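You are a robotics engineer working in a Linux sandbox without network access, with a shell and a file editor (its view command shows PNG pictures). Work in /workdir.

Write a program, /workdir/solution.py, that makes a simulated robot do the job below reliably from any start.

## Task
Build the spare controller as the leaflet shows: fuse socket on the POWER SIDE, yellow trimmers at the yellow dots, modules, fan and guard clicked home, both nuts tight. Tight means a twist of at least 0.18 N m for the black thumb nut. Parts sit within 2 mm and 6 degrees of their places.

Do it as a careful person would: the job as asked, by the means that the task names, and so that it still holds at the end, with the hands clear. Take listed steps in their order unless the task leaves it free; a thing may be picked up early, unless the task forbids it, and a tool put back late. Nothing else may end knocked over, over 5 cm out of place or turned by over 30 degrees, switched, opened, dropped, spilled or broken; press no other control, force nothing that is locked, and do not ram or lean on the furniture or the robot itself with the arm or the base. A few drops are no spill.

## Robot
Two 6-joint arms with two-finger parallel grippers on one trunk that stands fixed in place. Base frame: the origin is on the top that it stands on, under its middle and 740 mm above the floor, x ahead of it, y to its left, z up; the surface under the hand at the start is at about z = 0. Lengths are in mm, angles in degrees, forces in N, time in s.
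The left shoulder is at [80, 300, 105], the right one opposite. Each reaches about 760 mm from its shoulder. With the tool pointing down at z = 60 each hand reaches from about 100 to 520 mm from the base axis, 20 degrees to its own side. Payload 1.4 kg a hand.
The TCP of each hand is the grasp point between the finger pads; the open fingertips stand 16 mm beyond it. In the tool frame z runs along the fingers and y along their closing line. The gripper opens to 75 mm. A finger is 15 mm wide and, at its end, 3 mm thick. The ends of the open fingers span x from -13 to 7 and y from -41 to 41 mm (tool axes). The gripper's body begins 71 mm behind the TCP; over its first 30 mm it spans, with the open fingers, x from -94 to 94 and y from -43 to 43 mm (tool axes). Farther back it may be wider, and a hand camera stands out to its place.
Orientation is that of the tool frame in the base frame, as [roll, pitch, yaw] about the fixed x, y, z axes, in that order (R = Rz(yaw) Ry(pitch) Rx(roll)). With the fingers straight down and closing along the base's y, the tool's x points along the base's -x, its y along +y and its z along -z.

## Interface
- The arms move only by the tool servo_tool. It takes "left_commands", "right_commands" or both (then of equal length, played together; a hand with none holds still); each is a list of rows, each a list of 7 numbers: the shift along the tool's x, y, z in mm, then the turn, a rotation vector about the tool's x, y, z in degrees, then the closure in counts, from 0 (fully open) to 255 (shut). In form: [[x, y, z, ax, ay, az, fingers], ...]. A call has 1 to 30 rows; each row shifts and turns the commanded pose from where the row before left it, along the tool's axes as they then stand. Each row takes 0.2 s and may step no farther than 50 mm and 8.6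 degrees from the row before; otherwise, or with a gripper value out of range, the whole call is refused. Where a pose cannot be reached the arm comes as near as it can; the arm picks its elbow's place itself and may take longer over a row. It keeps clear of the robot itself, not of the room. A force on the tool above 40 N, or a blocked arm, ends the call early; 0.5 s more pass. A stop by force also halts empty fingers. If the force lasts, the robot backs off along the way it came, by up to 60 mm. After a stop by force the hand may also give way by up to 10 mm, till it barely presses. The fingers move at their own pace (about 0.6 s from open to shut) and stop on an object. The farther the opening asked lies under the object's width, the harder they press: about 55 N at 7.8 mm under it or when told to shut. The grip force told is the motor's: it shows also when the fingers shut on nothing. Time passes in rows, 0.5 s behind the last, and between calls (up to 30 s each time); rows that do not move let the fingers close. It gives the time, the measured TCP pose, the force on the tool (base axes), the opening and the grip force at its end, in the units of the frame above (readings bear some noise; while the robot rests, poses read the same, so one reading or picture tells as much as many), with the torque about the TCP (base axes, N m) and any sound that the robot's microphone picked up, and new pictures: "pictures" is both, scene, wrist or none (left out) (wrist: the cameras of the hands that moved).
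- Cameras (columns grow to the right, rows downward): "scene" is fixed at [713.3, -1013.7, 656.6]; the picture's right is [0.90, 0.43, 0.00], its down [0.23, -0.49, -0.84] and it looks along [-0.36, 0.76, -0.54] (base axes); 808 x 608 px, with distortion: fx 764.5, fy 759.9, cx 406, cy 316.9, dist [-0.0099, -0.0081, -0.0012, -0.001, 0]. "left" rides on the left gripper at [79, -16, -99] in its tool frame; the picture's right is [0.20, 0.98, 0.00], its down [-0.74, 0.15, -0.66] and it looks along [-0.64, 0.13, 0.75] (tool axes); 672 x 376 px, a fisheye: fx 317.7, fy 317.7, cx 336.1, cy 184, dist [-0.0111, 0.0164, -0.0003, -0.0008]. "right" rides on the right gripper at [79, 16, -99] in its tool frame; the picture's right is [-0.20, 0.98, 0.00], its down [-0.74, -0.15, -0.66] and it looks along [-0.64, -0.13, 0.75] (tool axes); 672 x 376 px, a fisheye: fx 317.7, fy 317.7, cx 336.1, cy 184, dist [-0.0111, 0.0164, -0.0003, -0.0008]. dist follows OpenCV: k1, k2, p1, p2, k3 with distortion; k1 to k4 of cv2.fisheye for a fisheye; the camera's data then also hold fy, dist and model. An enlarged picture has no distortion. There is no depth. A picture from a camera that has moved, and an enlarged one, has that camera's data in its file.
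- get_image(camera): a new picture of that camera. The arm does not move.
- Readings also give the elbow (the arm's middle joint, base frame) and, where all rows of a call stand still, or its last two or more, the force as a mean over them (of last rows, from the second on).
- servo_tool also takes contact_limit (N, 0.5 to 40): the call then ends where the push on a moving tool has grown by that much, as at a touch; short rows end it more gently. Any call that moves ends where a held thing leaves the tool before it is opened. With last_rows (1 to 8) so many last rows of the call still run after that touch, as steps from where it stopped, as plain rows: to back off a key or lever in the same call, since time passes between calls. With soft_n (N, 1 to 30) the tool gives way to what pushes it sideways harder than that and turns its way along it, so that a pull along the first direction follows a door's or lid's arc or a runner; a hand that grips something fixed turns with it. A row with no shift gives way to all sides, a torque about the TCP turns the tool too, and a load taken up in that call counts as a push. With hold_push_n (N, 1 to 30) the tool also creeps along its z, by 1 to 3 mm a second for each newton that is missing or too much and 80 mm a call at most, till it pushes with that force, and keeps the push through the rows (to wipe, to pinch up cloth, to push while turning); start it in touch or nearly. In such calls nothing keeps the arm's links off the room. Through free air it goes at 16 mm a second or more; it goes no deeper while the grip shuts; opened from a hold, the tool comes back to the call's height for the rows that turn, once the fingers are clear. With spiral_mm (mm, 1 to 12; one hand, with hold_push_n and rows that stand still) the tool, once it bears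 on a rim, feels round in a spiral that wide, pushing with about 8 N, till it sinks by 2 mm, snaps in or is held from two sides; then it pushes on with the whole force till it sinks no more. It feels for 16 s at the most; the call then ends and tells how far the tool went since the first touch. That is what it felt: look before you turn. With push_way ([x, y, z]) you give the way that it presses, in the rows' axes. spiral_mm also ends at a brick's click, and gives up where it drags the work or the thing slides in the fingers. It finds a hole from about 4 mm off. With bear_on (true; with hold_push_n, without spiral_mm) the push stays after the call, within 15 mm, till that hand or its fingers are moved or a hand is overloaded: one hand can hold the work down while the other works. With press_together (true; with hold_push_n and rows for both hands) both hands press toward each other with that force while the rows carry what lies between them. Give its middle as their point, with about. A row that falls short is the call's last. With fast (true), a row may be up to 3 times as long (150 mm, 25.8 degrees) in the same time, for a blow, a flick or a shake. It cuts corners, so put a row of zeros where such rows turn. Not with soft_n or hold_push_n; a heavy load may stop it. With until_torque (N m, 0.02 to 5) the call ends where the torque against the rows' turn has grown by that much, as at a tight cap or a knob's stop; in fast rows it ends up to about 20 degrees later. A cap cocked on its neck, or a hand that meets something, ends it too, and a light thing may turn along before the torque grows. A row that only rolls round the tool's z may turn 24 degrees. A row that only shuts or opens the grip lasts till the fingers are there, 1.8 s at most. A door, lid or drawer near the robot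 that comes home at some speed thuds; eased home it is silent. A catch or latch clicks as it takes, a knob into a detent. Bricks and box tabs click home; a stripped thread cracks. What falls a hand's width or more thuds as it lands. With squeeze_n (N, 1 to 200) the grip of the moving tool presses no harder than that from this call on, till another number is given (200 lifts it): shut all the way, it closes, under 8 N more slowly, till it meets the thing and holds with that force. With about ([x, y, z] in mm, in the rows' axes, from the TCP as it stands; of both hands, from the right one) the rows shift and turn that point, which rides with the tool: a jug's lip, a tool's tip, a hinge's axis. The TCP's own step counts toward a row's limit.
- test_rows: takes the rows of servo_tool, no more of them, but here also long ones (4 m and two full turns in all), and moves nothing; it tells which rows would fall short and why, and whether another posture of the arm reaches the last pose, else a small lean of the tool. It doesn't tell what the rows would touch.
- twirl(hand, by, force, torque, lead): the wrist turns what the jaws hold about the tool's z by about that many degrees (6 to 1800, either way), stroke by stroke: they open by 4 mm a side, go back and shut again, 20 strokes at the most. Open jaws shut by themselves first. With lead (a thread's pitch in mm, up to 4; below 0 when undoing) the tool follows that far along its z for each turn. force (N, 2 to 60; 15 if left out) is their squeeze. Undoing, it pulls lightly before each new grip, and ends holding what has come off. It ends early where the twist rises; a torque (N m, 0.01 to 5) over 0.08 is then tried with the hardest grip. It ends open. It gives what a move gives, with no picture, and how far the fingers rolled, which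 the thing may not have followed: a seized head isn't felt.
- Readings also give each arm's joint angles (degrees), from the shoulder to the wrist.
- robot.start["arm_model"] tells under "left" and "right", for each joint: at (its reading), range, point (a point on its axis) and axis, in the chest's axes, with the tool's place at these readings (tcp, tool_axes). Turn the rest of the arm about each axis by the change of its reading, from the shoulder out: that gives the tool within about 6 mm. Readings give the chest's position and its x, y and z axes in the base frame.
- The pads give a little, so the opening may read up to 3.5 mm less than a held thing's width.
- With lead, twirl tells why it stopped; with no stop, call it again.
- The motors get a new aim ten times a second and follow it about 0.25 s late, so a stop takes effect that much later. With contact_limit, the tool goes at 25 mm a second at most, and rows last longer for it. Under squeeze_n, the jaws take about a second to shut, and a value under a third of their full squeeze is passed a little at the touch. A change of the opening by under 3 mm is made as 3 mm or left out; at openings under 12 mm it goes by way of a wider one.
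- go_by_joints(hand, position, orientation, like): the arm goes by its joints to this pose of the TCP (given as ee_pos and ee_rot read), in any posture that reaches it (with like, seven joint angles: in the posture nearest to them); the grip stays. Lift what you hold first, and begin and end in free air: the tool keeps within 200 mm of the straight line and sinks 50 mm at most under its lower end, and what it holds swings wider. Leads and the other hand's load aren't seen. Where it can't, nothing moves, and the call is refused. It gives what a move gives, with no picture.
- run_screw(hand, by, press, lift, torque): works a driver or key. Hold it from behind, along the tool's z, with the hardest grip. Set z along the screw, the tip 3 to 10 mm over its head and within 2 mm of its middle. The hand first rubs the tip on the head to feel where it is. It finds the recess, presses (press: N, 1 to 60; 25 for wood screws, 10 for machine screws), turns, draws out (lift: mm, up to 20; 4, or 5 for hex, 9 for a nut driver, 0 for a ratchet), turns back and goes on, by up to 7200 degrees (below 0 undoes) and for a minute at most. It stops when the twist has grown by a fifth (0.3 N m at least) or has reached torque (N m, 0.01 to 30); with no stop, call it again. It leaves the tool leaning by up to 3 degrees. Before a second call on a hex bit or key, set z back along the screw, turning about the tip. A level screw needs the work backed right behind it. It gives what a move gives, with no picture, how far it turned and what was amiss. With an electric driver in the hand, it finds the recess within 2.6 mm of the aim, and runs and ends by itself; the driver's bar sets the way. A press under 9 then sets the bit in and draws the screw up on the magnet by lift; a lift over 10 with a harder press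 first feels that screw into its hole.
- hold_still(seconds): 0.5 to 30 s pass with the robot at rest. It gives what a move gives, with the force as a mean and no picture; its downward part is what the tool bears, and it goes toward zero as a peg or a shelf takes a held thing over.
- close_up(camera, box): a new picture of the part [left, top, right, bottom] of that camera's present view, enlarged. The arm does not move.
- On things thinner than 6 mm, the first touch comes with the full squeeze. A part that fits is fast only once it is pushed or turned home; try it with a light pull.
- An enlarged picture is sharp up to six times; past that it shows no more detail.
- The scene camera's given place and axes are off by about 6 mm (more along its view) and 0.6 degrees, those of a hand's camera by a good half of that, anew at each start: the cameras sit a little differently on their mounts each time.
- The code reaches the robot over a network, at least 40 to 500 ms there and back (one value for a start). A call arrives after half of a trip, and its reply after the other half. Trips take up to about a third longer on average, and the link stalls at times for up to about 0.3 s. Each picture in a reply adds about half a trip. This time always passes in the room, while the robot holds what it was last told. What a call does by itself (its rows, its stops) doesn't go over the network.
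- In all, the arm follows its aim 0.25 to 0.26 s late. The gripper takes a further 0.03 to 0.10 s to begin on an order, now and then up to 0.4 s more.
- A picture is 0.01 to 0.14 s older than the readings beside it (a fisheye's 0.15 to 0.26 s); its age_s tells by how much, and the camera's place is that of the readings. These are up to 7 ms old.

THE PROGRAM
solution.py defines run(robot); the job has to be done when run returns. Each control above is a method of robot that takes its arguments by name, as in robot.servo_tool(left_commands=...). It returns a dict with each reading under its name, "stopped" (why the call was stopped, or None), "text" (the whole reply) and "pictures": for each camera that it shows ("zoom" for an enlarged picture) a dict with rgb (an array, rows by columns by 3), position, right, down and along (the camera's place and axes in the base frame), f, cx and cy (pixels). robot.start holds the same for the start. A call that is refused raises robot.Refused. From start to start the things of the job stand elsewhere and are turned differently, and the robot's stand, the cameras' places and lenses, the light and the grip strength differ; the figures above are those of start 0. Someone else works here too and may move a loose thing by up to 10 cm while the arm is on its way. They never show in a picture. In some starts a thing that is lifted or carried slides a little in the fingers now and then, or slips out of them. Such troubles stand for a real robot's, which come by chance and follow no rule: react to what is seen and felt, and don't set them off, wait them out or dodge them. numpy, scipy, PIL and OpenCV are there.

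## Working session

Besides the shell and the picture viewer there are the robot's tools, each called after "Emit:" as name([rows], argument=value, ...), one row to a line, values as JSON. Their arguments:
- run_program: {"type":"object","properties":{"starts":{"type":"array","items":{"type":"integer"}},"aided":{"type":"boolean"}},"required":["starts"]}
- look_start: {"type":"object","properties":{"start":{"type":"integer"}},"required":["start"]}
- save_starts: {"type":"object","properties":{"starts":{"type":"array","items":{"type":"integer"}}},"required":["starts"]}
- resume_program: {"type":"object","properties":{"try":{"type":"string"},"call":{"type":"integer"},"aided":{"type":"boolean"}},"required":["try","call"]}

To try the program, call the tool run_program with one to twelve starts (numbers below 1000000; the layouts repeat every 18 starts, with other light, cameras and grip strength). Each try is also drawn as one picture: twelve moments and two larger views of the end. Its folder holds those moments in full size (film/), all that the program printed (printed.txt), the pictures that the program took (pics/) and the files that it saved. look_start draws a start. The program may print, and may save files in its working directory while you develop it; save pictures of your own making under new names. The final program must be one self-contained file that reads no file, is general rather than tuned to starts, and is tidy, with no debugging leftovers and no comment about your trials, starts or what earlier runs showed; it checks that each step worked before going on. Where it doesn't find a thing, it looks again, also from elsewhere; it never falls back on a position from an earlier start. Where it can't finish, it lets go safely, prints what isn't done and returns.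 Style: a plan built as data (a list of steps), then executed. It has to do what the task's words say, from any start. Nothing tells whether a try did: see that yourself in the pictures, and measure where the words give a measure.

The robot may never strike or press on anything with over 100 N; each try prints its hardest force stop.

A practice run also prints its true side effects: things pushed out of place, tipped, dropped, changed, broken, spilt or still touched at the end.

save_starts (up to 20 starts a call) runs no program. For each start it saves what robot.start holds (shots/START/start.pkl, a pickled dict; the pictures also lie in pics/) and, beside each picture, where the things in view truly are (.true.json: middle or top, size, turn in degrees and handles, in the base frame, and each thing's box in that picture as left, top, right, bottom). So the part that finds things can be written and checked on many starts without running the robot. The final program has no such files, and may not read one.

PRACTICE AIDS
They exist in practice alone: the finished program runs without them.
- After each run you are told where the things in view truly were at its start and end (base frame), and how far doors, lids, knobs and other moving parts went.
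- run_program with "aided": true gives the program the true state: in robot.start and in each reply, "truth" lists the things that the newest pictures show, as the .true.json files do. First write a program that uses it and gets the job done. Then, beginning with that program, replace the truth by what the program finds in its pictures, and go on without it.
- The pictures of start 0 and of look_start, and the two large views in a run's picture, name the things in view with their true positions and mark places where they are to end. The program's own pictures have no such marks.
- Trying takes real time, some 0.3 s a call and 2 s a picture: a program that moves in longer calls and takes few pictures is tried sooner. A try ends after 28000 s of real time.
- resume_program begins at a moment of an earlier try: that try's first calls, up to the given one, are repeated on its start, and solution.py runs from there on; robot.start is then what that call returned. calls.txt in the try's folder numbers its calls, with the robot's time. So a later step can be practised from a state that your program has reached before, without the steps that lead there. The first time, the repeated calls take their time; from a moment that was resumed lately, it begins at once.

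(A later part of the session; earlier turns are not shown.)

```bash
cd /workdir; ls; wc -l src/*.py; cat tmp/c4.py; cat dev/sv.py; cat dev/lib.py | head -120
```

```text
dev
pics
runs
shots
solution.py
src
start0
tmp
    85 src/a_head.py
   148 src/b_shape.py
   151 src/c_parts.py
   396 src/d_view.py
   281 src/e_arm.py
   182 src/f_bench.py
    32 src/g_calibration.py
   268 src/h_plan.py
    82 src/i_move.py
   208 src/j_look.py
   139 src/k_handle.py
   222 src/l_fit.py
   142 src/m_job.py
  2336 total
from c2 import *
job=restore('044_start54',460); b=job.bench
t=b.loose('driver')[0]; st=PLAN[5]; goal=job.goal(st)
v,f=load_view('/workdir/runs/044_start54',511); f=[x for x in f if x[0]=='driver']; print(f[0][1])
t.pose=f[0][1]; t.error=1.5
r=show(job,t,goal,True)
print([len(s) for s in r.stops], np.isfinite(r.values).reshape(2,-1,120).sum(2))
for d in (0,40,80,120,200,300):
    tb=r.table(moved(t.pose,(-d,0,0))[None]); print(d,np.isfinite(tb[0]).reshape(2,-1,120).sum(2)[1], (tb[0]+r.values).min())
for row in np.isfinite(r.values[1]).reshape(-1,120): print(''.join('#' if x else '.' for x in row))
for s in r.stops:
    tb=r.table(s); ok=(np.isfinite(tb).any((0,1))&[g.clean for g in r.grips]).reshape(-1,120)
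    print('rest',s[0][2,:3]); 
    for row in ok[:4]: print(''.join('#' if x else '.' for x in row))
from lib import *
def load_survey(s):
    f=glob.glob(f'/workdir/runs/01[01]_start{s}/survey.pkl')[0]
    return pickle.load(open(f,'rb'))
def mosaic(scene,tiles,zoom=2.5):
    cam=camera_pose(scene); size=(np.array(scene['rgb'].shape[1::-1])*zoom).astype(int)
    K=lambda p,z=1:np.array([[p['f']*z,0,p['cx']*z-.5],[0,p['f']*z,p['cy']*z-.5],[0,0,1]])
    out=np.zeros((size[1],size[0],3),np.uint8)
    for t in tiles:
        H=K(scene,zoom)@cam[:3,:3].T@camera_pose(t)[:3,:3]@inv(K(t))
        small=cv2.warpPerspective(scene['rgb'],K(t,.1)@inv(K(scene)),(80,60),flags=cv2.INTER_LINEAR,borderMode=cv2.BORDER_REPLICATE)
        gain=np.median(small.sum(2)/(cv2.resize(t['rgb'],(80,60),interpolation=cv2.INTER_AREA).sum(2)+1.))
        cv2.warpPerspective(cv2.convertScaleAbs(t['rgb'],alpha=gain),H,tuple(size),out,cv2.INTER_LINEAR,cv2.BORDER_TRANSPARENT)
    return dict(rgb=out,f=scene['f']*zoom,cx=scene['cx']*zoom,cy=scene['cy']*zoom),cam
def view(s):
    d=load_survey(s); p,cam=mosaic(d['scene'],d['tiles'])
    g=grey_tone(d['scene']['rgb']); p['rgb']=evenly_lit(p['rgb'],g)
    return View(p,cam,g),d
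NAMES={'circuit board':'board','blue hood':'hood','motor driver':'driver','red fuse':'fuse','terminal block':'terminal block','radio module':'radio','black fan':'fan','white fan guard':'guard','black thumb nut':'nut'}
def parts(s): return [dict(t,kind=NAMES[t['name']]) for t in truth(s) if t['name'] in NAMES]
def resting(kind,attitude,point,level=0.):
    s=kind.shape; T=placed(attitude,(0,0,0)); m=carry(T,s.middle)
    return moved(T,(point[0]-m[0],point[1]-m[1],level-carry(T,s.corners)[:,2].min()))
def locate(v,kind,point,reach,level=0.,keep=6,step=15):
    g=[resting(kind,spin(z=y)@r,point,level) for i,r in enumerate(kind.rests) for y in np.arange(0,360/(kind.symmetry if i==0 else 1),step)]
    c=v.search(kind.shape,g,reach,keep)
    f=[v.refine(kind.shape,T,(8,8,2,2,2,15),2+kind.shape.radius/10,300) for sc,T in c]
    return max(f,key=lambda f:f.score),c[0][0]

class Stub: pass
def offline_bench(s):
    v,d=view(s); r=Stub(); r.start=d['start']; arms=[Arm(r,h) for h in('left','right')]
    for a in arms:
        T=a.tool_at(d['joints'][a.name]); a.reply=dict(a.reply); a.reply[a.name+'_ee_pos']=T[:3,3]; a.reply[a.name+'_ee_rot']=Rotation.from_matrix(T[:3,:3]).as_euler('xyz',degrees=True)
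    return Bench(arms),v
def saved_bench(s):
    b,v=offline_bench(s); T,seen,bare=pickle.load(open(f'/workdir/tmp/bench{s}.pkl','rb'))
    b.things=[Thing(KINDS[n],P,1.5) for n,P in T]; b.seen,b.bare=[np.unpackbits(x).reshape(b.seen.shape)>0 for x in(seen,bare)]
    B=b.one('base')
    if carry(inv(B.pose),b.one('leaflet').middle)[1]<0: B.pose=B.pose@spin(z=180)
    for a in b.arms:
        T=a.tool_at(np.array([135*a.side,0,55,85,0,0.])); a.reply[a.name+'_ee_pos']=T[:3,3]; a.reply[a.name+'_ee_rot']=Rotation.from_matrix(T[:3,:3]).as_euler('xyz',degrees=True)
    return b
"""loads the source pieces into one namespace"""
import glob,os,re,time
T0=time.time()
def source(upto='z'):
    return ''.join(open(f).read() for f in sorted(glob.glob('/workdir/src/*.py')) if os.path.basename(f)[0]<=upto)
COUNT=[0]; LAST=[0]; LOG=[]
def DEV(tag,view=None,fits=(),data=None,quiet=False):
    if quiet is None: LAST[0]=data; return
    if tag=='set down': data=np.r_[data,LAST[0]]
    txt=tag+' '+' '.join(f'{f.edges:.2f}x{f.paints:.2f}/{f.shown:.2f}' for s,f in fits if f.spread is not None or len(fits)==1)
    n=COUNT[0]
    if view is not None and not quiet and os.path.basename(os.getcwd())!='workdir':
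        os.makedirs('v',exist_ok=True)
        cv2.imwrite(f'v/{n:04d}_{tag.replace(" ","_")}.jpg',draw(view,[(s,f.pose,c) for (s,f),c in zip(fits,[(0,255,255),(0,0,255)]+[(0,255,255)]*20)],1,f'{n} '+txt),[1,88])
        pickle.dump(dict(n=n,tag=tag,lens=view.lens,camera=view.camera,grey=view.grey,fits=[(NAMEOF.get(id(s)),f.pose) for s,f in fits],blockers=[(NAMEOF.get(id(s),s.solids),p) for s,p in view.blockers if s is not BACKDROP and s is not STAND and s not in ARM_LINKS],jpg=cv2.imencode('.jpg',np.uint8(view.rgb.clip(0,255)),[1,96])[1]),open(f'v/{n:04d}.pkl','wb'))
    line=f'{n} {txt} '+(f'[wall {time.time()-T0:.0f} cpu {time.process_time():.0f}] ' if tag.startswith('CHECKP') else '')+('' if data is None else data if isinstance(data,str) else np.array2string(np.asarray(data,float),precision=1 if np.abs(data).max()>20 else 2,separator=' '))
    if os.path.basename(os.getcwd())!='workdir': open('log.txt','a').write(line+'\n')
    elif not quiet: print(line)
exec(compile(source(os.environ.get('UPTO','z')),'solution_src','exec'))
import pickle,sys,time,json
np.set_printoptions(precision=2,suppress=True,linewidth=200)
def draw(v,items,sc=1.0,txt=''):
    im=cv2.resize(np.uint8(v.rgb[...,::-1].clip(0,255)),None,fx=sc,fy=sc,interpolation=cv2.INTER_AREA if sc<1 else cv2.INTER_CUBIC)
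    for shape,T,col in items:
        e,s,a,p,_=v.outline(shape,T,2500)
        if len(e)==0: continue
        px=(v.project(carry(T,shape.edge_points(e,s,carry(inv(T),v.eye))))+.5)*sc-.5
        for u,w in np.round(px).astype(int):
            if 0<=w<im.shape[0] and 0<=u<im.shape[1]: im[w,u]=col
    for k,t in enumerate(txt.split('\n')): cv2.putText(im,t,(3,13+14*k),0,.45,(255,255,255),1)
    return im
def mont(ims, cols, out='/workdir/tmp/a.png'):
    h=max(i.shape[0] for i in ims); w=max(i.shape[1] for i in ims)
    M=np.zeros(((len(ims)+cols-1)//cols*h,cols*w,3),np.uint8)
    for k,i in enumerate(ims):
        r,c=divmod(k,cols); M[r*h:r*h+i.shape[0],c*w:c*w+i.shape[1]]=i
    cv2.imwrite(out,M)
def readT(r,h):
    T=pose(r[h+'_ee_pos']); T[:3,:3]=Rotation.from_euler('xyz',r[h+'_ee_rot'],degrees=True).as_matrix(); return T
def whites(start):
    d=pickle.load(open(f'/workdir/shots/{start}/start.pkl','rb'))
    return {c:grey_tone(p['rgb']) for c,p in d['pictures'].items()}
def truth(start):
    seen={}
    for c in ['scene','left','right']:
        for t in json.load(open(f'/workdir/shots/{start%18}/pics/000_{c}.true.json'))['things']: seen[(t['name'],tuple(t['centre']))]=t
    return list(seen.values())

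NAMEOF={id(k.shape):n for n,k in KINDS.items()}
def load_view(run,n):
    d=pickle.load(open(f'{run}/v/{n:04d}.pkl','rb')); K=d['lens']
    v=View(dict(rgb=cv2.imdecode(d['jpg'],1),f=K[0,0],cx=K[0,2]+.5,cy=K[1,2]+.5),d['camera'],d['grey'])
    v.blockers=[(KINDS[s].shape if isinstance(s,str) else Shape(s),p) for s,p in d['blockers']]
    return v,d['fits']
class Counted:
    """counts the calls, and logs what was heard"""
    def __init__(s,robot): s.robot=robot; s.start=robot.start; s.Refused=robot.Refused
    def __getattr__(s,name):
        f=getattr(s.robot,name)
        def call(**k):
            r=f(**k); COUNT[0]+=1
            open('replies.txt','a').write(f'--- {COUNT[0]} {name} { {a:(b if not a.endswith("commands") else len(b)) for a,b in k.items()} }\n{r["text"]}\n')
            if name not in('close_up','get_image'):
                x=[l for l in r['text'].split('\n') if not re.match(r'(time_s|(left|right)_[a-z_ ]+:|chest|(left|right) joints allow|stops so far)',l) and l.strip()]
                if x or r['stopped']: DEV('   >',data=name+' '+' | '.join(x)[:330]+(f" STOPPED {r['stopped']}"[:150] if r['stopped'] else ''))
            return r
        return call
def trouble_text(e):
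    import traceback
    if isinstance(e,Trouble): return str(e)[:200]+' @ '+'>'.join(f.name for f in traceback.extract_tb(e.__traceback__))
    return 'EXC '+''.join(traceback.format_exception(e))[-1500:]
def checkpoint(job,tag):
    for a in job.arms: a.reply={k:v for k,v in a.reply.items() if k!='pictures'}
    b=job.bench; seen,bare=b.seen,b.bare; b.seen,b.bare=np.packbits(seen),np.packbits(bare)
    j=job.journey
    if not any(a.held for a in job.arms): job.journey=None
    job.was_clicked=job.robot.clicked
    class P(pickle.Pickler):
        def persistent_id(s,o): return o.name if isinstance(o,Kind) else 'LINK' if isinstance(o,Link) else None
    import gzip
    os.makedirs('c',exist_ok=True)
    with gzip.open(f'c/{COUNT[0]}.pkl','wb',1) as f: P(f).dump(job)
    b.seen,b.bare=seen,bare; job.journey=j
    DEV('CHECKPOINT '+tag,data=f"t={max(a.reply['time_s'] for a in job.arms):.0f}")
def restore(run,n,robot=None):
    import gzip
    link=Link(Counted(robot)) if robot else None
    class U(pickle.Unpickler):
        def persistent_load(s,p): return link if p=='LINK' else KINDS[p]
    f=f'/workdir/runs/{run}/c/{n}.pkl'
    job=U(gzip.open(f,'rb') if open(f,'rb').read(2)==b'\x1f\x8b' else open(f,'rb')).load(); b=job.bench; COUNT[0]=n
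    b.seen,b.bare=[np.unpackbits(x).reshape(MAP_SIZE[::-1])>0 for x in(b.seen,b.bare)]; job.robot=link
    for a in job.arms: a.robot=link
    if link: link.clicked=getattr(job,'was_clicked',False)
    for k,v in dict(troubles=0,journey=None,offered=None).items():
        if not hasattr(job,k): setattr(job,k,v)
    if not hasattr(job,'scene'): job.scene=pickle.load(open('/workdir/shots/11/start.pkl','rb'))['pictures']['scene']
    return job
def steps_left(job):
    done={n:sum(t.seated for t in job.bench.all(n)) for n in KINDS}; out=[]
    for st in PLAN:
        if done[st.part]: done[st.part]-=1
        else: out.append(st)
    return out
def go_on(job,upto=None):
    for st in steps_left(job)[:upto]:
        if not job.persist(st.title,job.fit,st): print('FAILED',st.title); return False
    return True
```

```bash
cd /workdir; cat src/h_plan.py
```

```text
# ---------------------------------------------------------------- grips and routes

GRIP_STEP, LYING_LEAN = 3, 18
WRIST = rod(-44, 0, 55, (-260, -160), "other", 8)
GAP, TIGHT_GAP, WIDE_GAP = 4.0, 1.6, 7.0    # between an open finger and the part: as a rule, at least, and at best
# Ways to take a part, the cheapest first: cost, skew of the fingers, their slide off its middle, and gap.
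MAKESHIFTS = sorted([(0.0, 0, 0, GAP)] + [(0.6 + skew / 25 + abs(slide) / 7, skew, slide, TIGHT_GAP + 0.24 * skew)
                                          for skew in (0, 9, 18, 30) for slide in (0, -3.5, 3.5)])


@cache
def hand_skin(side, opening):
    """Points on the hand, their normals, and the height by which each has to clear things."""
    near = Shape([solid for solid in fingers(opening) if solid.top[0, 2] > 0])
    far = Shape([solid for solid in fingers(opening) if solid.top[0, 2] < 0] + hand_body(side) + [WRIST])
    points, normals = map(np.concatenate, zip(near.skin(3), far.skin(7)))
    return points, normals, 0.7 + 0.02 * norm(points - (0, 0, 16), axis=1)


@cache
def crate(kind, margin):
    """Points on the box round a part, and their normals."""
    corners = kind.shape.corners
    return Shape([box(*zip(corners.min(0) - margin, corners.max(0) + margin), "any")]).skin(6)


@dataclass
class Grip:
    """The tool's pose in a part's frame, and the part's width between the fingers."""
    pose: np.ndarray
    width: float
    clean: bool             # whether the fingers meet the part nowhere but on the pinch
    final: bool


@cache
def grips_on(kind):
    """For each pinch and either way round, a full circle of grips about the closing line."""
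    grips = []
    for pinch, flip in itertools.product(kind.pinches, (1, -1)):
        window = np.array([pinch.x, pinch.y, pinch.z], float)
        middle, half, axis = window.mean(1), np.ptp(window, axis=1) / 2, np.eye(3)[pinch.axis]
        width = 2 * half[pinch.axis]
        skin = np.r_[hand_skin(1, round(width + 1, 1))[0], hand_skin(1, round(width + 2 * GAP))[0]]
        skin = skin[norm(skin, axis=1) < 2 * kind.shape.radius + 16]
        for angle in range(0, 360, GRIP_STEP):
            way = carry(spin(*axis * angle), np.roll(axis, 1))
            frame = np.eye(4)
            frame[:3, :3] = np.c_[np.cross(flip * axis, way), flip * axis, way]
            tip = middle + np.clip(2.5 * way, -1, 1) * (half - 5.25 * abs(frame[:3, 0]))
            frame = placed(frame, tip) @ pose(-FINGER_TIP)
            points = carry(frame, skin)
            points = points[norm(points - kind.shape.middle, axis=1) < kind.shape.radius, None]
            inside = (points > kind.shape.bounds[:, 0]) & (points < kind.shape.bounds[:, 1])
            grips.append(Grip(frame, width, not inside.all(2).any(), pinch.final))
    return grips


def tilt_of(tools):
    return np.degrees(np.arccos(np.clip(-tools[..., 2, 2], -1, 1)))


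@dataclass
class Room:
    """The room that one arm has for one part."""
    arm: Arm
    heights: np.ndarray

    def clearance(self, frames, points, normals, slack=0.0):
        """How far the points stay over everything, in each of these frames."""
        low = (normals @ frames[:, 2, :3].T).min(1) < -0.03
        world = carry(np.float32(frames), points[low])
        return (world[..., 2] - on_map(self.heights, world) - np.broadcast_to(slack, low.shape)[low]).min(1)

    def costs(self, tools, opening, headroom=0.0):
        """What it costs to come down to each of these tool poses; endless where the arm cannot."""
        leeway = self.arm.leeway(self.arm.solve(tools))
        if headroom:
            leeway = np.minimum(leeway, self.arm.leeway(self.arm.solve(moved(tools, headroom * UP))) + 2)
        costs, able = np.full(len(tools), np.inf), leeway > 3
        if able.any():
            clear = self.clearance(tools[able], *hand_skin(self.arm.side, round(opening)))
            cost = 0.02 * np.maximum(15 - leeway[able], 0) + 0.002 * tilt_of(tools[able])
            costs[able] = np.where(clear > 0, cost, np.inf)
        return costs

    def table(self, frames, grips, gap, headroom=0.0):
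        """The costs of all grips on a part in each of these frames, which differ only in place and yaw."""
        costs = np.full((len(frames), len(grips)), np.inf)
        for number, grip in enumerate(grips):
            tool = frames[0] @ grip.pose
            if abs(tool[2, 1]) < 0.6 and tilt_of(tool) < 62:
                costs[:, number] = self.costs(frames @ grip.pose, grip.width + 2 * gap, headroom)
                if gap > GAP:
                    costs[:, number] = np.maximum(costs[:, number], self.costs(frames @ grip.pose, grip.width + gap))
        return costs


@dataclass
class Goal:
    """Where a part is to go, and how it may be held on the way down to there."""
    poses: list
    headroom: float
    tilt: float

    def costs(self, room, grips, give=0.0):
        """For each of the poses and each grip."""
        costs = []
        for frame in self.poses:
            tilts = tilt_of(frame @ np.array([grip.pose for grip in grips]))
            cost = room.table(moved(frame, give * UP)[None], grips, TIGHT_GAP, self.headroom)[0]
            able = (tilts <= self.tilt + 2 * give) & [grip.final for grip in grips]
            costs.append(np.where(able, cost + 0.01 * tilts, np.inf))
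        return np.array(costs)


@dataclass
class Pick:
    """How a part is to be taken hold of."""
    room: Room
    grip: Grip
    gap: float
    approach: np.ndarray    # the tool's pose in the part's frame before the fingers shut


@dataclass
class Drag:
    """How a part is to be drawn along by a fingertip on its top."""
    arm: Arm
    approach: np.ndarray
    shift: np.ndarray


def fingertip_on(point, attitudes):
    """Tool poses with the lowest edge of the shut fingers on a point."""
    edges = FINGER_TIP + (5.25, 2.8, 0) * np.clip(-3 * attitudes[..., 2, :3], -1, 1)
    tools = attitudes.copy()
    tools[..., :3, 3] = point - (attitudes[..., :3, :3] @ edges[..., None])[..., 0]
    return tools


def any_attitudes(random, count, tilt):
    """Tool attitudes that lean no farther than this."""
    first, lean, last = random.uniform(size=(3, count))
    return turning(2, 360 * first) @ turning(1, 180 - tilt * lean) @ turning(2, 360 * last)


def lean_cost(lean, most):
    return 0.5 * (lean / max(most, 1)) ** 2


def with_leans(costs, most):
    """A part that is let go with a lean needs only the room of the grip that is so much steeper."""
    circles, steps = costs.reshape(costs.shape[:2] + (-1, 360 // GRIP_STEP)), most // GRIP_STEP
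    return np.min([np.roll(circles, step, -1) + lean_cost(step * GRIP_STEP, most)
                   for step in range(-steps, steps + 1)], 0).reshape(costs.shape)


class Route:
    """The cheapest chain of grips and stopovers that takes a thing to its goal."""

    def __init__(self, bench, thing, goal, random, direct=True, stops=120):
        self.thing, self.kind, self.grips = thing, thing.kind, grips_on(thing.kind)
        self.goal, self.random = goal, random
        self.rooms = [Room(arm, bench.heights(arm, thing)) for arm in bench.arms]
        extras = np.where([grip.clean for grip in self.grips], 1.0, np.inf)
        extras = extras + [[0.7 * (not arm.calibrated)] for arm in bench.arms]
        self.stops, self.leans = zip(*self.find_stops(bench, stops))
        tables = [self.table(frames) for frames in self.stops]
        picks = np.concatenate(tables) + extras
        drops = np.concatenate([with_leans(table, lean) for table, lean in zip(tables, self.leans)])
        places = np.concatenate(self.stops)[:, :2, 3]
        detours = sum(norm(places - end[:2, 3], axis=1) for end in (thing.pose, goal.poses[0])) / 2000
        values = finals = np.array([goal.costs(room, self.grips).min(0) for room in self.rooms])
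        for _ in range(4):
            self.worth = np.minimum((picks + values).min((1, 2)), np.inf if direct else 9) + detours
            firsts = (drops + self.worth[:, None, None]).min(0)
            values = np.minimum(firsts, finals)
        self.values = (values if direct else firsts) + extras      # the cost from each arm and grip on

    def table(self, frames, grips=None, gap=GAP):
        return np.stack([room.table(frames, grips or self.grips, gap) for room in self.rooms], 1)

    def pick(self, whim, anyhow=False):
        """The best first grip, or None. A whim lets chance have a say; anyhow, one that leads nowhere will do."""
        thing, best, choice = self.thing, np.inf, None
        values = np.where([grip.clean for grip in self.grips], np.zeros((2, 1)), np.inf) if anyhow else self.values
        for run in (10, 360 // GRIP_STEP):
            values = values + whim * self.random.uniform(size=(2, len(self.grips) // run)).repeat(run, 1)
        for extra, skew, slide, gap in MAKESHIFTS:
            if values.min() + extra >= best:
                break
            frames = pose(thing.middle) @ turning(2, [-skew, skew]) @ pose(-thing.middle) @ thing.pose
            grips = [replace(grip, pose=moved(grip.pose, slide * np.cross(thing.pose[2, :3], grip.pose[:3, 1])))
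                     for grip in self.grips]
            totals = self.table(frames, grips, gap) + values + extra
            if totals.min() < best:
                frame, arm, number = np.unravel_index(totals.argmin(), totals.shape)
                approach = inv(thing.pose) @ frames[frame] @ grips[number].pose
                best, choice = totals.min(), Pick(self.rooms[arm], grips[number], gap, approach)
                DEV("pick cost", data=best + 100 * skew + 1000 * (slide != 0), quiet=None)
        while choice and choice.gap < WIDE_GAP and (opening := choice.grip.width + 2 * choice.gap + 4) < FULL_OPENING:
            if choice.room.costs((thing.pose @ choice.approach)[None], opening + 3)[0] == np.inf:
                break
            choice.gap += 2
        return choice

    def drag(self, anyhow=False):
        """The best way to draw the part to where it can be taken hold of, or anyhow toward its goal; or None."""
        thing, count = self.thing, 150
        ways, lengths = turning(2, self.random.uniform(0, 360, count))[:, :3, 0], self.random.uniform(15, 130, count)
        frames = np.array([moved(thing.pose, shift) for shift in ways * lengths[:, None]])
        body = carry(thing.pose, crate(self.kind, -3)[0])
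        swept = body + np.linspace(0.2, 1.1, 12)[:, None, None, None] * (ways * lengths[:, None])[:, None]
        bumps = (on_map(np.minimum(*(room.heights for room in self.rooms)), swept) > thing.foot + 2).mean((0, 2))
        costs = 30 * bumps + lengths / 400
        if anyhow:
            costs += norm(frames[:, :2, 3] - self.goal.poses[0][:2, 3], axis=1) / 50
        else:
            costs += (self.table(frames) + self.values).min((1, 2))
        attitudes = any_attitudes(self.random, 1500, 62)
        for number in np.argsort(costs)[:min(12, np.isfinite(costs).sum())]:
            tools, shift = fingertip_on(thing.towing_point(ways[number]), attitudes), ways[number] * lengths[number]
            efforts = np.array([sum(room.costs(moved(tools, share * shift), 0) for share in (0, 0.5, 1))
                                + (not room.arm.calibrated) for room in self.rooms]) + 0.03 * tilt_of(tools)
            if efforts.min() < np.inf:
                arm, attitude = np.unravel_index(efforts.argmin(), efforts.shape)
                return Drag(self.rooms[arm].arm, inv(thing.pose) @ tools[attitude], shift)
        return None

    def find_stops(self, bench, count):
        """For each rest of the part: poses on bare bench, and with what lean it may be let go in them."""
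        random = self.random
        taken = ~bench.bare | (np.minimum(*(room.heights for room in self.rooms)) > 0)
        space = cv2.distanceTransform(np.uint8(~taken), cv2.DIST_L2, 3)
        points = bench.one("base").middle[:2] + random.uniform(-420, 420, (60 * count, 2))
        size = np.ptp(self.kind.shape.corners, axis=0)
        roomy = np.min([norm(points - arm.foot[:2], axis=1) for arm in bench.arms], 0) > 190
        points = points[roomy & (on_map(space, points) > max(size[1] / 2 + 10, 30))][:10 * count]
        rests = [(np.eye(4), self.kind.lean)] + [(rest, LYING_LEAN) for rest in self.kind.lying]
        rests += [(rest, 0) for rest in self.kind.fallen if angle_between(rest[2, :3], self.thing.pose[2, :3]) < 10]
        for rest, lean in rests:
            frames = turning(2, random.uniform(0, 360, len(points))) @ self.kind.resting(rest, np.zeros(2))
            frames[:, :2, 3] += points
            frames = frames[~on_map(taken, carry(frames, crate(self.kind, 10)[0][::5])).any(1)]
            if len(frames):
                yield frames[random.permutation(len(frames))[:count]], lean

    def stopover(self, pick):
        """The best pose in which to let go of the part as it is held."""
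        hold, best, choice = pick.room.arm.hold, np.inf, None
        worths = np.split(self.worth, np.cumsum([len(frames) for frames in self.stops]))
        options = [(frames, worth, lean, lean_cost(lean, most))
                   for frames, worth, most in zip(self.stops, worths, self.leans)
                   for lean in sorted(range(-most - 2, most + 3), key=abs)]
        for drop, (frames, worth, lean, extra), turn in itertools.product((0, 2, 5, 10, 20), options, self.kind.turns):
            extra += drop / 3
            frames = frames @ turn @ inv(hold) @ spin(y=lean) @ hold
            frames[:, 2, 3] -= carry(frames[0], self.kind.shape.corners)[:, 2].min()
            tools = moved(frames @ inv(hold), drop * UP)
            if extra + 1 < best and tilt_of(tools[0]) < 65 and abs(tools[0, 2, 1]) < 0.3:
                costs = pick.room.costs(tools, pick.grip.width + 2 * GAP) + np.minimum(worth, 12) + extra
                if costs.min() < best:
                    best, choice = costs.min(), frames[costs.argmin()]
                    DEV("stopover", data=np.r_[lean, tilt_of(tools[0]), best, drop, choice[2, 2]], quiet=None)
        return choice
```

```bash
cd /workdir; cat tmp/c2.py; cat src/c_parts.py; cat src/f_bench.py
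```

```text
import sys; sys.path.insert(0,'/workdir/dev')
from lib import *
import lib
def show(job,t,goal,direct):
    b=job.bench; t0=time.time(); r=Route(b,t,goal,job.random,direct); t1=time.time(); p=r.pick(0); t2=time.time()
    print(t.kind.name,t.middle,f'{t1-t0:.1f}s {t2-t1:.1f}s',end=' ')
    if p: T=t.pose@p.approach; print('pick',round(lib.LAST[0],1),p.room.arm.name,p.gap,p.grip.width,tilt_of(T),p.room.arm.solve(T))
    else:
        d=r.drag(); print('drag %.1fs'%(time.time()-t2),d and (d.arm.name,d.shift,tilt_of(t.pose@d.approach),d.arm.solve(t.pose@d.approach),t.towing_point(d.shift/norm(d.shift))-t.middle))
    return r
if __name__=='__main__':
    job=restore('041_start23',1090); b=job.bench
    t=b.one('fuse'); st=PLAN[8]; goal=job.goal(st)
    v,f=load_view('/workdir/runs/041_start23',1238); f=[x for x in f if x[0]=='fuse']; print(f[0][1])
    t.pose=f[0][1]; t.error=1.5
    r=show(job,t,goal,True)
    print([len(s) for s in r.stops], np.isfinite(r.values).reshape(2,-1,120).sum(2))
    tb=r.table(t.pose[None]); print(np.isfinite(tb[0]).reshape(2,-1,120).sum(2))
    print(np.array([g.clean for g in r.grips]).reshape(-1,120).sum(1))
    for s in r.stops:
        tb=r.table(s); ok=np.isfinite(tb).any((0,1)).reshape(-1,120)
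        print('rest',s[0][2,:3]); 
        for row in ok: print(''.join('#' if x else '.' for x in row))


# ---------------------------------------------------------------- the kit

STUD_X, STUD_TOP, RIM, POST_TOP, BOARD_TOP, SOCKET_TOP, HOOD_TOP = 68, 66, 15.5, 9.6, 1.6, 8.2, 34.7
DRIVER_SOCKETS = [(26 * column, 27) for column in range(-2, 3)]
RADIO_SOCKET, TERMINAL_SOCKET, FUSE_SOCKET = (46, -32), (0, -35), (-46, -33)


def socket(middle, half_x, half_y, paint="black"):
    return walls(span(half_x + 2.64, middle[0]), span(half_y + 2.62, middle[1]), 2.23,
                 (BOARD_TOP, SOCKET_TOP), paint)


def both(x):
    return -x, x


BASE = Shape([
    box(span(83), span(53), (0, 3), "blue"), *walls(span(83), span(53), 3, (0, RIM), "blue"),
    box(span(105), span(12), (0, 3.2), "blue"),
    *[rod(x, y, 5, (3, POST_TOP), "blue") for x in (-70, 0, 70) for y in both(40)],
    *[rod(x, 0, 4.6, (3, 6.2), "metal") for x in both(95)],
    *[rod(x, 0, 2.45, z, paint, 8) for x in both(STUD_X)
      for z, paint in (((3, 55), "any"), ((55, STUD_TOP), "metal"))]])
BOARD = Shape([
    box(span(78), span(48), (0, BOARD_TOP), "board"),
    *[wall for middle in DRIVER_SOCKETS for wall in socket(middle, 6, 8.5)],
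    *socket(RADIO_SOCKET, 9, 6), *socket(TERMINAL_SOCKET, 10, 4, "green"), *socket(FUSE_SOCKET, 8, 2),
    *[dot(x, 10.9, 2.7, BOARD_TOP, "yellow", 8) for x, _ in DRIVER_SOCKETS],
    *[dot(x, 0, 3.2, BOARD_TOP, "any") for x in both(STUD_X)],
    box(span(7, 38), span(7, -7), (BOARD_TOP, 2.8), "black"),
    *[rod(x, -8, 3.5, z, paint) for x in (-34, -46)
      for z, paint in (((BOARD_TOP, 9.4), "black"), ((9.4, 9.6), "metal"))],
    box(span(15), span(6.9, -8), (BOARD_TOP, 3.6), "metal"),
    *[box(span(0.78, x), span(6.9, -8), (BOARD_TOP, 19.4), "metal") for x in np.linspace(-14.25, 14.25, 7)]])
DRIVER = Shape([
    box(span(6.1), span(8.5), (0, 9), "black", 0.6), box(span(8.1), span(11.05), (9, 11), "purple", 0.2),
    box(span(6.95), span(7.08, 3), (11, 14), "metal"),
    *[box(span(0.75, x), span(7.08, 3), (11, 24.1), "metal") for x in np.linspace(-6.2, 6.2, 5)],
    box(span(3.55), span(2.6, -8), (11, 14.9), "yellow", 0.5)])
RADIO = Shape([
    box(span(9), span(6), (0, 9), "black", 1.0), box(span(12.5), span(8), (9, 11.1), "navy", 0.3),
    box(span(9), span(6.2), (11.1, 20.1), "metal", 0.8)])
TERMINAL = Shape([
    box(span(10), span(4), (0, 7.7), "green", 1.0), box(span(11), span(6.5), (7.7, 21.7), "green", 1.0),
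    *[rod(x, 0, 1.75, (21.7, 22.2), "any", 8) for x in (-7.5, -2.5, 2.5, 7.5)]])
FUSE = Shape([box(span(8), span(2.05), (0, 7.7), "red", 0.7), box(span(9.5), span(3.5), (7.7, 20.7), "red", 0.7)])
HOOD = Shape([
    box(span(83), span(53), (0, HOOD_TOP), "blue"), *walls(span(28.3), span(28.3), 2.9, (HOOD_TOP, 44.4), "blue"),
    dot(0, 0, 22, HOOD_TOP, "black", 24), *[dot(x, 0, 3.3, HOOD_TOP, "any") for x in both(STUD_X)]])
FAN = Shape([
    prism([(-22, -25), (22, -25), (25, -22), (25, 22), (22, 25), (-22, 25), (-25, 22), (-25, -22)],
          (0, 19.2), "black"), dot(0, 0, 9.2, 19.2, "white", 16)])
GUARD = Shape([
    box(span(28), span(28), (0, 9.5), "white"),
    *[box(span(4.37, 11.22 * x), span(4.37, 11.22 * y), (9.45, 9.52), "any")
      for x, y in itertools.product((-1.5, -0.5, 0.5, 1.5), repeat=2)]])
LOBE = np.array([(10.82, -4.48), (13.2, -1), (13.2, 1), (10.82, 4.48)])
NUT = Shape([
    *[shifted(spin(z=turn), prism(np.r_[LOBE, -LOBE], (3.9, 14.8), "black")) for turn in np.arange(22.5, 180, 45)],
    rod(0, 0, 8.2, (0, 3.9), "black"), dot(0, 0, 4.3, 14.8, "metal"), dot(0, 0, 2.8, 14.83, "any")])
TRAY, RAIL = (Shape([box(span(x), span(y), (0, 11.9), "any"), box(span(x), span(y), (11.9, 12), "wood")])
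              for x, y in ((95, 55), (45, 6)))
LEAFLET = Shape([shifted(spin(x=63), box(span(210), (0, 297), (-2, 0), "paper"))])
# The room that the leaflet's stand and the wall behind it take up.
BACKDROP = Shape([box(span(210), (10 * step, 195), (0, 20 * step + 15), "other") for step in range(14)]
                 + [box(span(3000), (200, 600), (0, 1000), "other")])


@dataclass
class Pinch:
    """Where the fingers may close on a part: their axis, and the box that the fingertips keep to."""
    axis: int
    x: tuple
    y: tuple
    z: tuple
    final: bool = True      # whether the hand's camera sees enough to fit the part when it is held so


@dataclass(eq=False)
class Kind:
    """A kind of part. Its frame stands at the middle of its underside, as it is when fitted."""
    name: str
    shape: Shape
    key: str                # the paint by which it is spotted
    symmetry: int = 1       # how often it looks the same in a full turn
    count: int = 1
    pinches: tuple = ()
    lying: tuple = ()       # how else than upright it may be laid down
    fallen: tuple = ()      # how else it may come to rest
    lean: int = 0           # how far from upright it may be let go, and still stand
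    floor: float = None     # the height at which other things may lie in it or on it

    @property
    def rests(self):
        return [np.eye(4), *self.lying]

    @property
    def turns(self):
        return [spin(z=360 * step / self.symmetry) for step in range(self.symmetry)]

    def resting(self, attitude, point, level=0.0):
        """Its pose in this attitude, with its middle over a point and its foot on a level."""
        frame = placed(attitude, (0, 0, 0))
        middle, corners = carry(frame, self.shape.middle), carry(frame, self.shape.corners)
        return moved(frame, (*(point[:2] - middle[:2]), level - corners[:, 2].min()))

    def attitudes(self, step):
        """Every way in which it may rest, turned in such steps."""
        return [spin(z=yaw) @ rest for number, rest in enumerate([*self.rests, *self.fallen])
                for yaw in np.arange(0, 360 / (1 if number else self.symmetry), step)]

    def apart(self, a, b):
        """The angle between two of its poses, as far as they can be told apart."""
        return min(norm(turn_of(inv(a) @ b @ turn)) for turn in self.turns)


def crosswise(half, stray, z):
    """The two pinches on a square part."""
    return Pinch(0, span(half), span(stray), z), Pinch(1, span(stray), span(half), z)


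ON_FLANK, ON_END_OR_HEAD = (spin(x=90),), (spin(y=90), spin(x=180))
KINDS = {kind.name: kind for kind in [
    Kind("base", BASE, "blue", 2, floor=3),
    Kind("leaflet", LEAFLET, "paper"),
    Kind("tray", TRAY, "wood", 2, floor=8),
    Kind("rail", RAIL, "wood", 2, count=2),
    Kind("board", BOARD, "board", floor=BOARD_TOP, pinches=(
        Pinch(0, span(15), span(6, -8), (4.5, 19)), Pinch(1, span(6), span(6.9, -8), (4.5, 19), final=False))),
    Kind("driver", DRIVER, "purple", count=5, lying=(spin(y=94), spin(y=-94)),
         fallen=tuple(spin(x=angle) for angle in (94, -94, 125, 180)), lean=10, pinches=(
        Pinch(0, span(7), span(5.5, 3), (14, 24.5)), Pinch(1, span(4.5), span(7.1, 3), (18, 28.5)),
        Pinch(0, span(8.1), span(7), (4, 16), final=False), Pinch(1, span(5), span(11), (4, 16)),
        Pinch(2, span(4.5), span(5.5, 3), (0, 24.1)))),
    Kind("radio", RADIO, "navy", 2, lying=ON_FLANK, fallen=ON_END_OR_HEAD, lean=8, pinches=(
        Pinch(0, span(9), span(4.5), (14.6, 25)), Pinch(1, span(5.5), span(6.2), (14.2, 24.5)),
        Pinch(0, span(12.5), span(5), (4, 16)), Pinch(1, span(8), span(8), (4, 16), final=False),
        Pinch(2, span(5.5), span(4.5), (0, 20.1)))),
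    Kind("terminal block", TERMINAL, "green", 2, lying=ON_FLANK, fallen=ON_END_OR_HEAD, lean=6, pinches=(
        Pinch(0, span(11), span(4), (11, 20)), Pinch(1, span(5.5), span(6.5), (10.5, 20)),
        Pinch(2, span(5.5), span(4), (0, 22)))),
    Kind("fuse", FUSE, "red", 2, lying=ON_FLANK, fallen=ON_END_OR_HEAD, lean=6, pinches=(
        Pinch(0, span(9.5), span(2.3), (10.5, 19)), Pinch(1, span(5.5), span(3.5), (10, 19)),
        Pinch(2, span(5.5), span(2.3), (0, 20.7)))),
    Kind("hood", HOOD, "blue", 2, floor=HOOD_TOP, pinches=crosswise(28.3, 9, (36.5, 44))),
    Kind("fan", FAN, "black", 4, fallen=ON_FLANK, lean=15, pinches=crosswise(25, 9, (11.5, 19))),
    Kind("guard", GUARD, "white", 4, pinches=crosswise(28, 9, (2, 9.5))),
    Kind("nut", NUT, "black", 8, count=2, fallen=ON_FLANK, lean=9, pinches=crosswise(12.4, 6, (4, 14))),
]}


# ---------------------------------------------------------------- the bench

MAP_CORNER, MAP_SIZE = np.array([-500, -1000]), (1500, 2000)
CLUTTER_HEIGHT = 22
GOOD_FIT = 0.42


@dataclass(eq=False)
class Thing:
    kind: Kind
    pose: np.ndarray
    error: float = 4.0      # how far off its pose may be
    seated: bool = False

    @property
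    def middle(self):
        return carry(self.pose, self.kind.shape.middle)

    @property
    def foot(self):
        return carry(self.pose, self.kind.shape.corners)[:, 2].min()

    def towing_point(self, way):
        """A point on its top, so far back that a pull along this way does not tip it."""
        corners = carry(self.pose, self.kind.shape.corners) - self.middle
        halves = np.ptp(self.kind.shape.corners, axis=0) / 2
        half = min(abs(corners @ way).max(), 1 / abs(way @ self.pose[:3, :3] / halves).max())
        return self.middle + corners[:, 2].max() * UP + way * np.clip(half - 3.2 * corners[:, 2].max(), 4 - half, 0)

    def spans(self, point):
        """Whether a point lies over or under it."""
        return (abs(carry(inv(self.pose), point))[:2] < self.kind.shape.bounds[0, 1, :2]).all()


def on_map(grid, points):
    cells = np.clip(np.round(points[..., :2] - MAP_CORNER).astype(int), 0, np.array(MAP_SIZE) - 1)
    return grid[cells[..., 1], cells[..., 0]]


def nearest(kind, frame, reference):
    """Of the poses in which a part looks the same, the one nearest to a reference."""
    return min((frame @ turn for turn in kind.turns), key=lambda each: norm(turn_of(inv(reference) @ each)))


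def levelled(view, kind, fit):
    """The fit of a part that rests level, if that does about as well."""
    for rest, turn in itertools.product([*kind.rests, *kind.fallen], kind.turns):
        up = (fit.pose @ turn)[:3, :3] @ rest[2, :3]
        if angle_between(up, UP) < 6 and kind.shape.radius < 45:
            middle = carry(fit.pose, kind.shape.middle)
            guess = pose(middle) @ aligning(up, UP) @ pose(-middle) @ fit.pose
            level = view.refine(kind.shape, guess, (5, 5, 3, 0.5, 0.5, 5), 1)
            return level if level.score > fit.score - 0.06 else fit
    return fit


class Bench:
    """What is known of the things on the bench, and of the room that they leave."""

    def __init__(self, arms):
        self.arms, self.things = arms, []
        self.seen, self.bare = np.zeros((2, *MAP_SIZE[::-1]), bool)

    def all(self, name):
        return [thing for thing in self.things if thing.kind.name == name]

    def one(self, name):
        return self.all(name)[0]

    def lacks(self, name):
        return KINDS[name].count - len(self.all(name))

    def loose(self, name=None):
        held = [arm.held for arm in self.arms]
        return [thing for thing in (self.all(name) if name else self.things)
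                if thing.kind.pinches and not thing.seated and thing not in held]

    def fixtures(self):
        return [(STAND, np.eye(4))] + [(BACKDROP, leaflet.pose) for leaflet in self.all("leaflet")]

    def veil(self, view, *but):
        """Tells a view what may hide things in it."""
        things = [(thing.kind.shape, thing.pose) for thing in self.things if thing not in but]
        view.blockers = self.fixtures() + things + view.arms

    def level(self, point, *but):
        """The height at which a thing would lie at this point."""
        return max([thing.pose[2, 3] + thing.kind.floor for thing in self.things
                    if thing.kind.floor and thing not in but and thing.spans(point)], default=0.0)

    def put(self, thing, frame):
        """Notes where a loose thing was seen. Its height is known better than the cameras tell it."""
        thing.pose = frame
        gap = thing.foot - (self.level(thing.middle, thing) if thing.kind.shape.radius < 45 else 0)
        propped = thing.kind.name == "board" and gap > 3
        if abs(gap) < 8 + 4 * thing.error and not propped:
            thing.pose = moved(frame, -gap * UP)

    def heights(self, arm, *but, clutter=CLUTTER_HEIGHT):
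        """A map of the heights that this arm's hand has to clear."""
        others = [body for other in self.arms for body in other.bodies(other.parked)[:1 if other is arm else None]]
        bodies = [(shape, frame, 8.0) for shape, frame in self.fixtures() + others]
        bodies += [(thing.kind.shape, thing.pose, thing.error) for thing in self.things
                   if thing not in (*but, arm.held) and thing.kind.name != "leaflet"]
        solids = [(carry(frame, np.r_[solid.foot, solid.top]), margin)
                  for shape, frame, margin in bodies for solid in shape.solids]
        grid = np.float32(self.seen & ~self.bare) * clutter
        layer = np.zeros_like(grid)
        for corners, margin in sorted(solids, key=lambda solid: solid[0][:, 2].max()):
            paint_over(layer, corners[:, :2] - MAP_CORNER, corners[:, 2].max(), margin)
        return np.maximum(grid, layer)

    def chart(self, view):
        """Notes where the view shows bare bench, and where something unknown."""
        self.veil(view)
        ground = inv(view.camera) @ pose((*MAP_CORNER, 4))
        seen, bare = (cv2.warpPerspective(np.uint8(mask), view.lens @ ground[:3, [0, 1, 3]], MAP_SIZE,
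                                          flags=cv2.WARP_INVERSE_MAP | cv2.INTER_NEAREST)
                      for mask in (~view.covered(margin=8), view.bench > 0.5))
        ahead = np.add.outer(ground[2, 1] * np.arange(MAP_SIZE[1]), ground[2, 0] * np.arange(MAP_SIZE[0]))
        seen = (seen > 0) & (ahead + ground[2, 3] > 0)
        odd = cv2.morphologyEx(np.uint8(seen & (bare == 0)), cv2.MORPH_OPEN, np.ones((7, 7)))
        self.seen |= seen
        self.bare[seen] = odd[seen] == 0

    def taken(self, thing):
        """Whether a thing of about this size is known in its place already."""
        radius = thing.kind.shape.radius
        return any(norm(other.middle - thing.middle) < (0.9 if other.kind is thing.kind else 0.6) * radius
                   for other in self.things if 0.5 < other.kind.shape.radius / radius < 2)

    def within_station(self, point):
        bases = self.all("base")
        return not bases or norm(point[:2] - bases[0].middle[:2]) < 560

    def sightings(self, view, kind, close):
        """Fits of a kind of part to the unexplained patches of its paint, the best first."""
        radius, fits = kind.shape.radius, []
        give = 1 if radius < 30 or kind.name in ("base", "board", "hood") else 0.3 if close else 0.03
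        spread = (radius / 2, radius / 2, 4 if close else give * (1.5 + radius / 25), 3 * give, 3 * give, 15)
        for pixel in view.seeds(kind)[:12]:
            level = self.level(view.on_level(pixel, 12)[0]) if radius < 45 else 0
            point = view.on_level(pixel, level + 10)[0]
            if not self.within_station(point):
                continue
            attitudes = kind.attitudes(15 if radius < 45 else 7.5)
            fit = view.locate(kind, [kind.resting(each, point, level) for each in attitudes], 0.8 * radius, spread)
            if close and fit.score < 0.65 and fit.paints > 0.3 and (kind.lying or kind.name == "board"):
                leans = [spin(z=way) @ spin(x=25 if kind.lying else 8) @ spin(z=-way) for way in range(0, 360, 60)]
                guesses = [kind.resting(lean @ each, point, level) for lean in leans for each in attitudes]
                leaning = view.locate(kind, guesses, 0.8 * radius, (10, 10, 4, 12, 12, 15), keep=10)
                fit = leaning if leaning.score > fit.score + 0.05 else fit
            fits.append(levelled(view, kind, fit) if close else fit)
        return sorted(fits, key=lambda fit: -fit.evidence)

    def spot(self, view, name, close=False):
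        """Adds such things of a kind as are lacking and show in the view."""
        kind = KINDS[name]
        if not self.lacks(name):
            return
        self.veil(view)
        for fit in self.sightings(view, kind, close):
            thing = Thing(kind, fit.pose, 1.5 if close else 5.0)
            self.put(thing, fit.pose)
            if fit.evidence > GOOD_FIT and fit.shown > 0.5 and self.lacks(name) and not self.taken(thing):
                self.things.append(thing)
                DEV("spot " + name, view, [(kind.shape, fit)], np.r_[thing.middle, fit.pose[2, 3] - thing.pose[2, 3]], quiet=True)

    def spot_leaflet(self, view):
        """The leaflet leans somewhere along a long side of the base."""
        self.veil(view)
        base = self.one("base")
        level = pose(base.middle * (1, 1, 0), (0, 0, heading(base.pose[:3, 0])))
        guesses = [level @ turn @ pose((x, y, 0)) for turn in base.kind.turns
                   for x in (-40, 0, 40) for y in range(190, 260, 20)]
        fit = max((view.refine(LEAFLET, guess, (20, 20, 0.1, 0.1, 0.1, 5), 20, 200) for guess in guesses),
                  key=lambda fit: fit.evidence)
        if fit.score < 0.1:
            raise Trouble("the leaflet is not to be seen")
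        self.things.append(Thing(KINDS["leaflet"], fit.pose))
```

```bash
cd /workdir/tmp; time python c4.py 2>&1 | tail -50
```

```text
[[  -0.76   -0.38   -0.52  714.  ]
 [  -0.65    0.43    0.63 -402.22]
 [  -0.02    0.82   -0.57   17.31]
 [   0.      0.      0.      1.  ]]
driver [ 707.68 -394.66   10.38] 5.7s 1.3s drag 0.3s None
[120, 120, 120, 120] [[ 31  35  68  68  30  32  96 101  78  79]
 [ 37  37  68  68  34  34 103 103  80  80]]
0 [0 0 0 0 0 0 0 0 0 0] inf
40 [0 0 0 0 0 0 0 0 0 0] inf
80 [0 0 0 0 0 0 0 0 0 0] inf
120 [0 0 0 0 0 0 0 0 0 0] inf
200 [0 0 0 0 0 0 0 0 0 0] inf
300 [ 0 20  0  0  0 23  0  0  0  0] inf
......................................................................#####################################.............
..........................................................................#####################################.........
..................####################################################################..................................
...................................####################################################################.................
.......................................................................##################################...............
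............................................................................##################################..........
.......#######################################################################################################..........
...........#######################################################################################################......
##################....................########################################....................######################
#######################....................########################################....................#################
rest [0. 0. 1.]
.........................................................................###############################................
.............................................................................###############################............
..........................................#################################.............................................
..............................................#################################.........................................
rest [-1.    0.   -0.07]
........................................................................................................................
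........................................................................................................................
..................#######################...............................................................................
...................................###########..........................................................................
rest [ 1.    0.   -0.07]
........................................................................................................................
........................................................................................................................
...........................................................................###########..................................
................................................................................#######################.................
rest [ 0.    0.82 -0.57]
........................................................####............................................................
........................................................................................................................
........................................................................................................................
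........................................................................................................................
real	0m13.738s
user	0m23.195s
sys	0m0.116s
```

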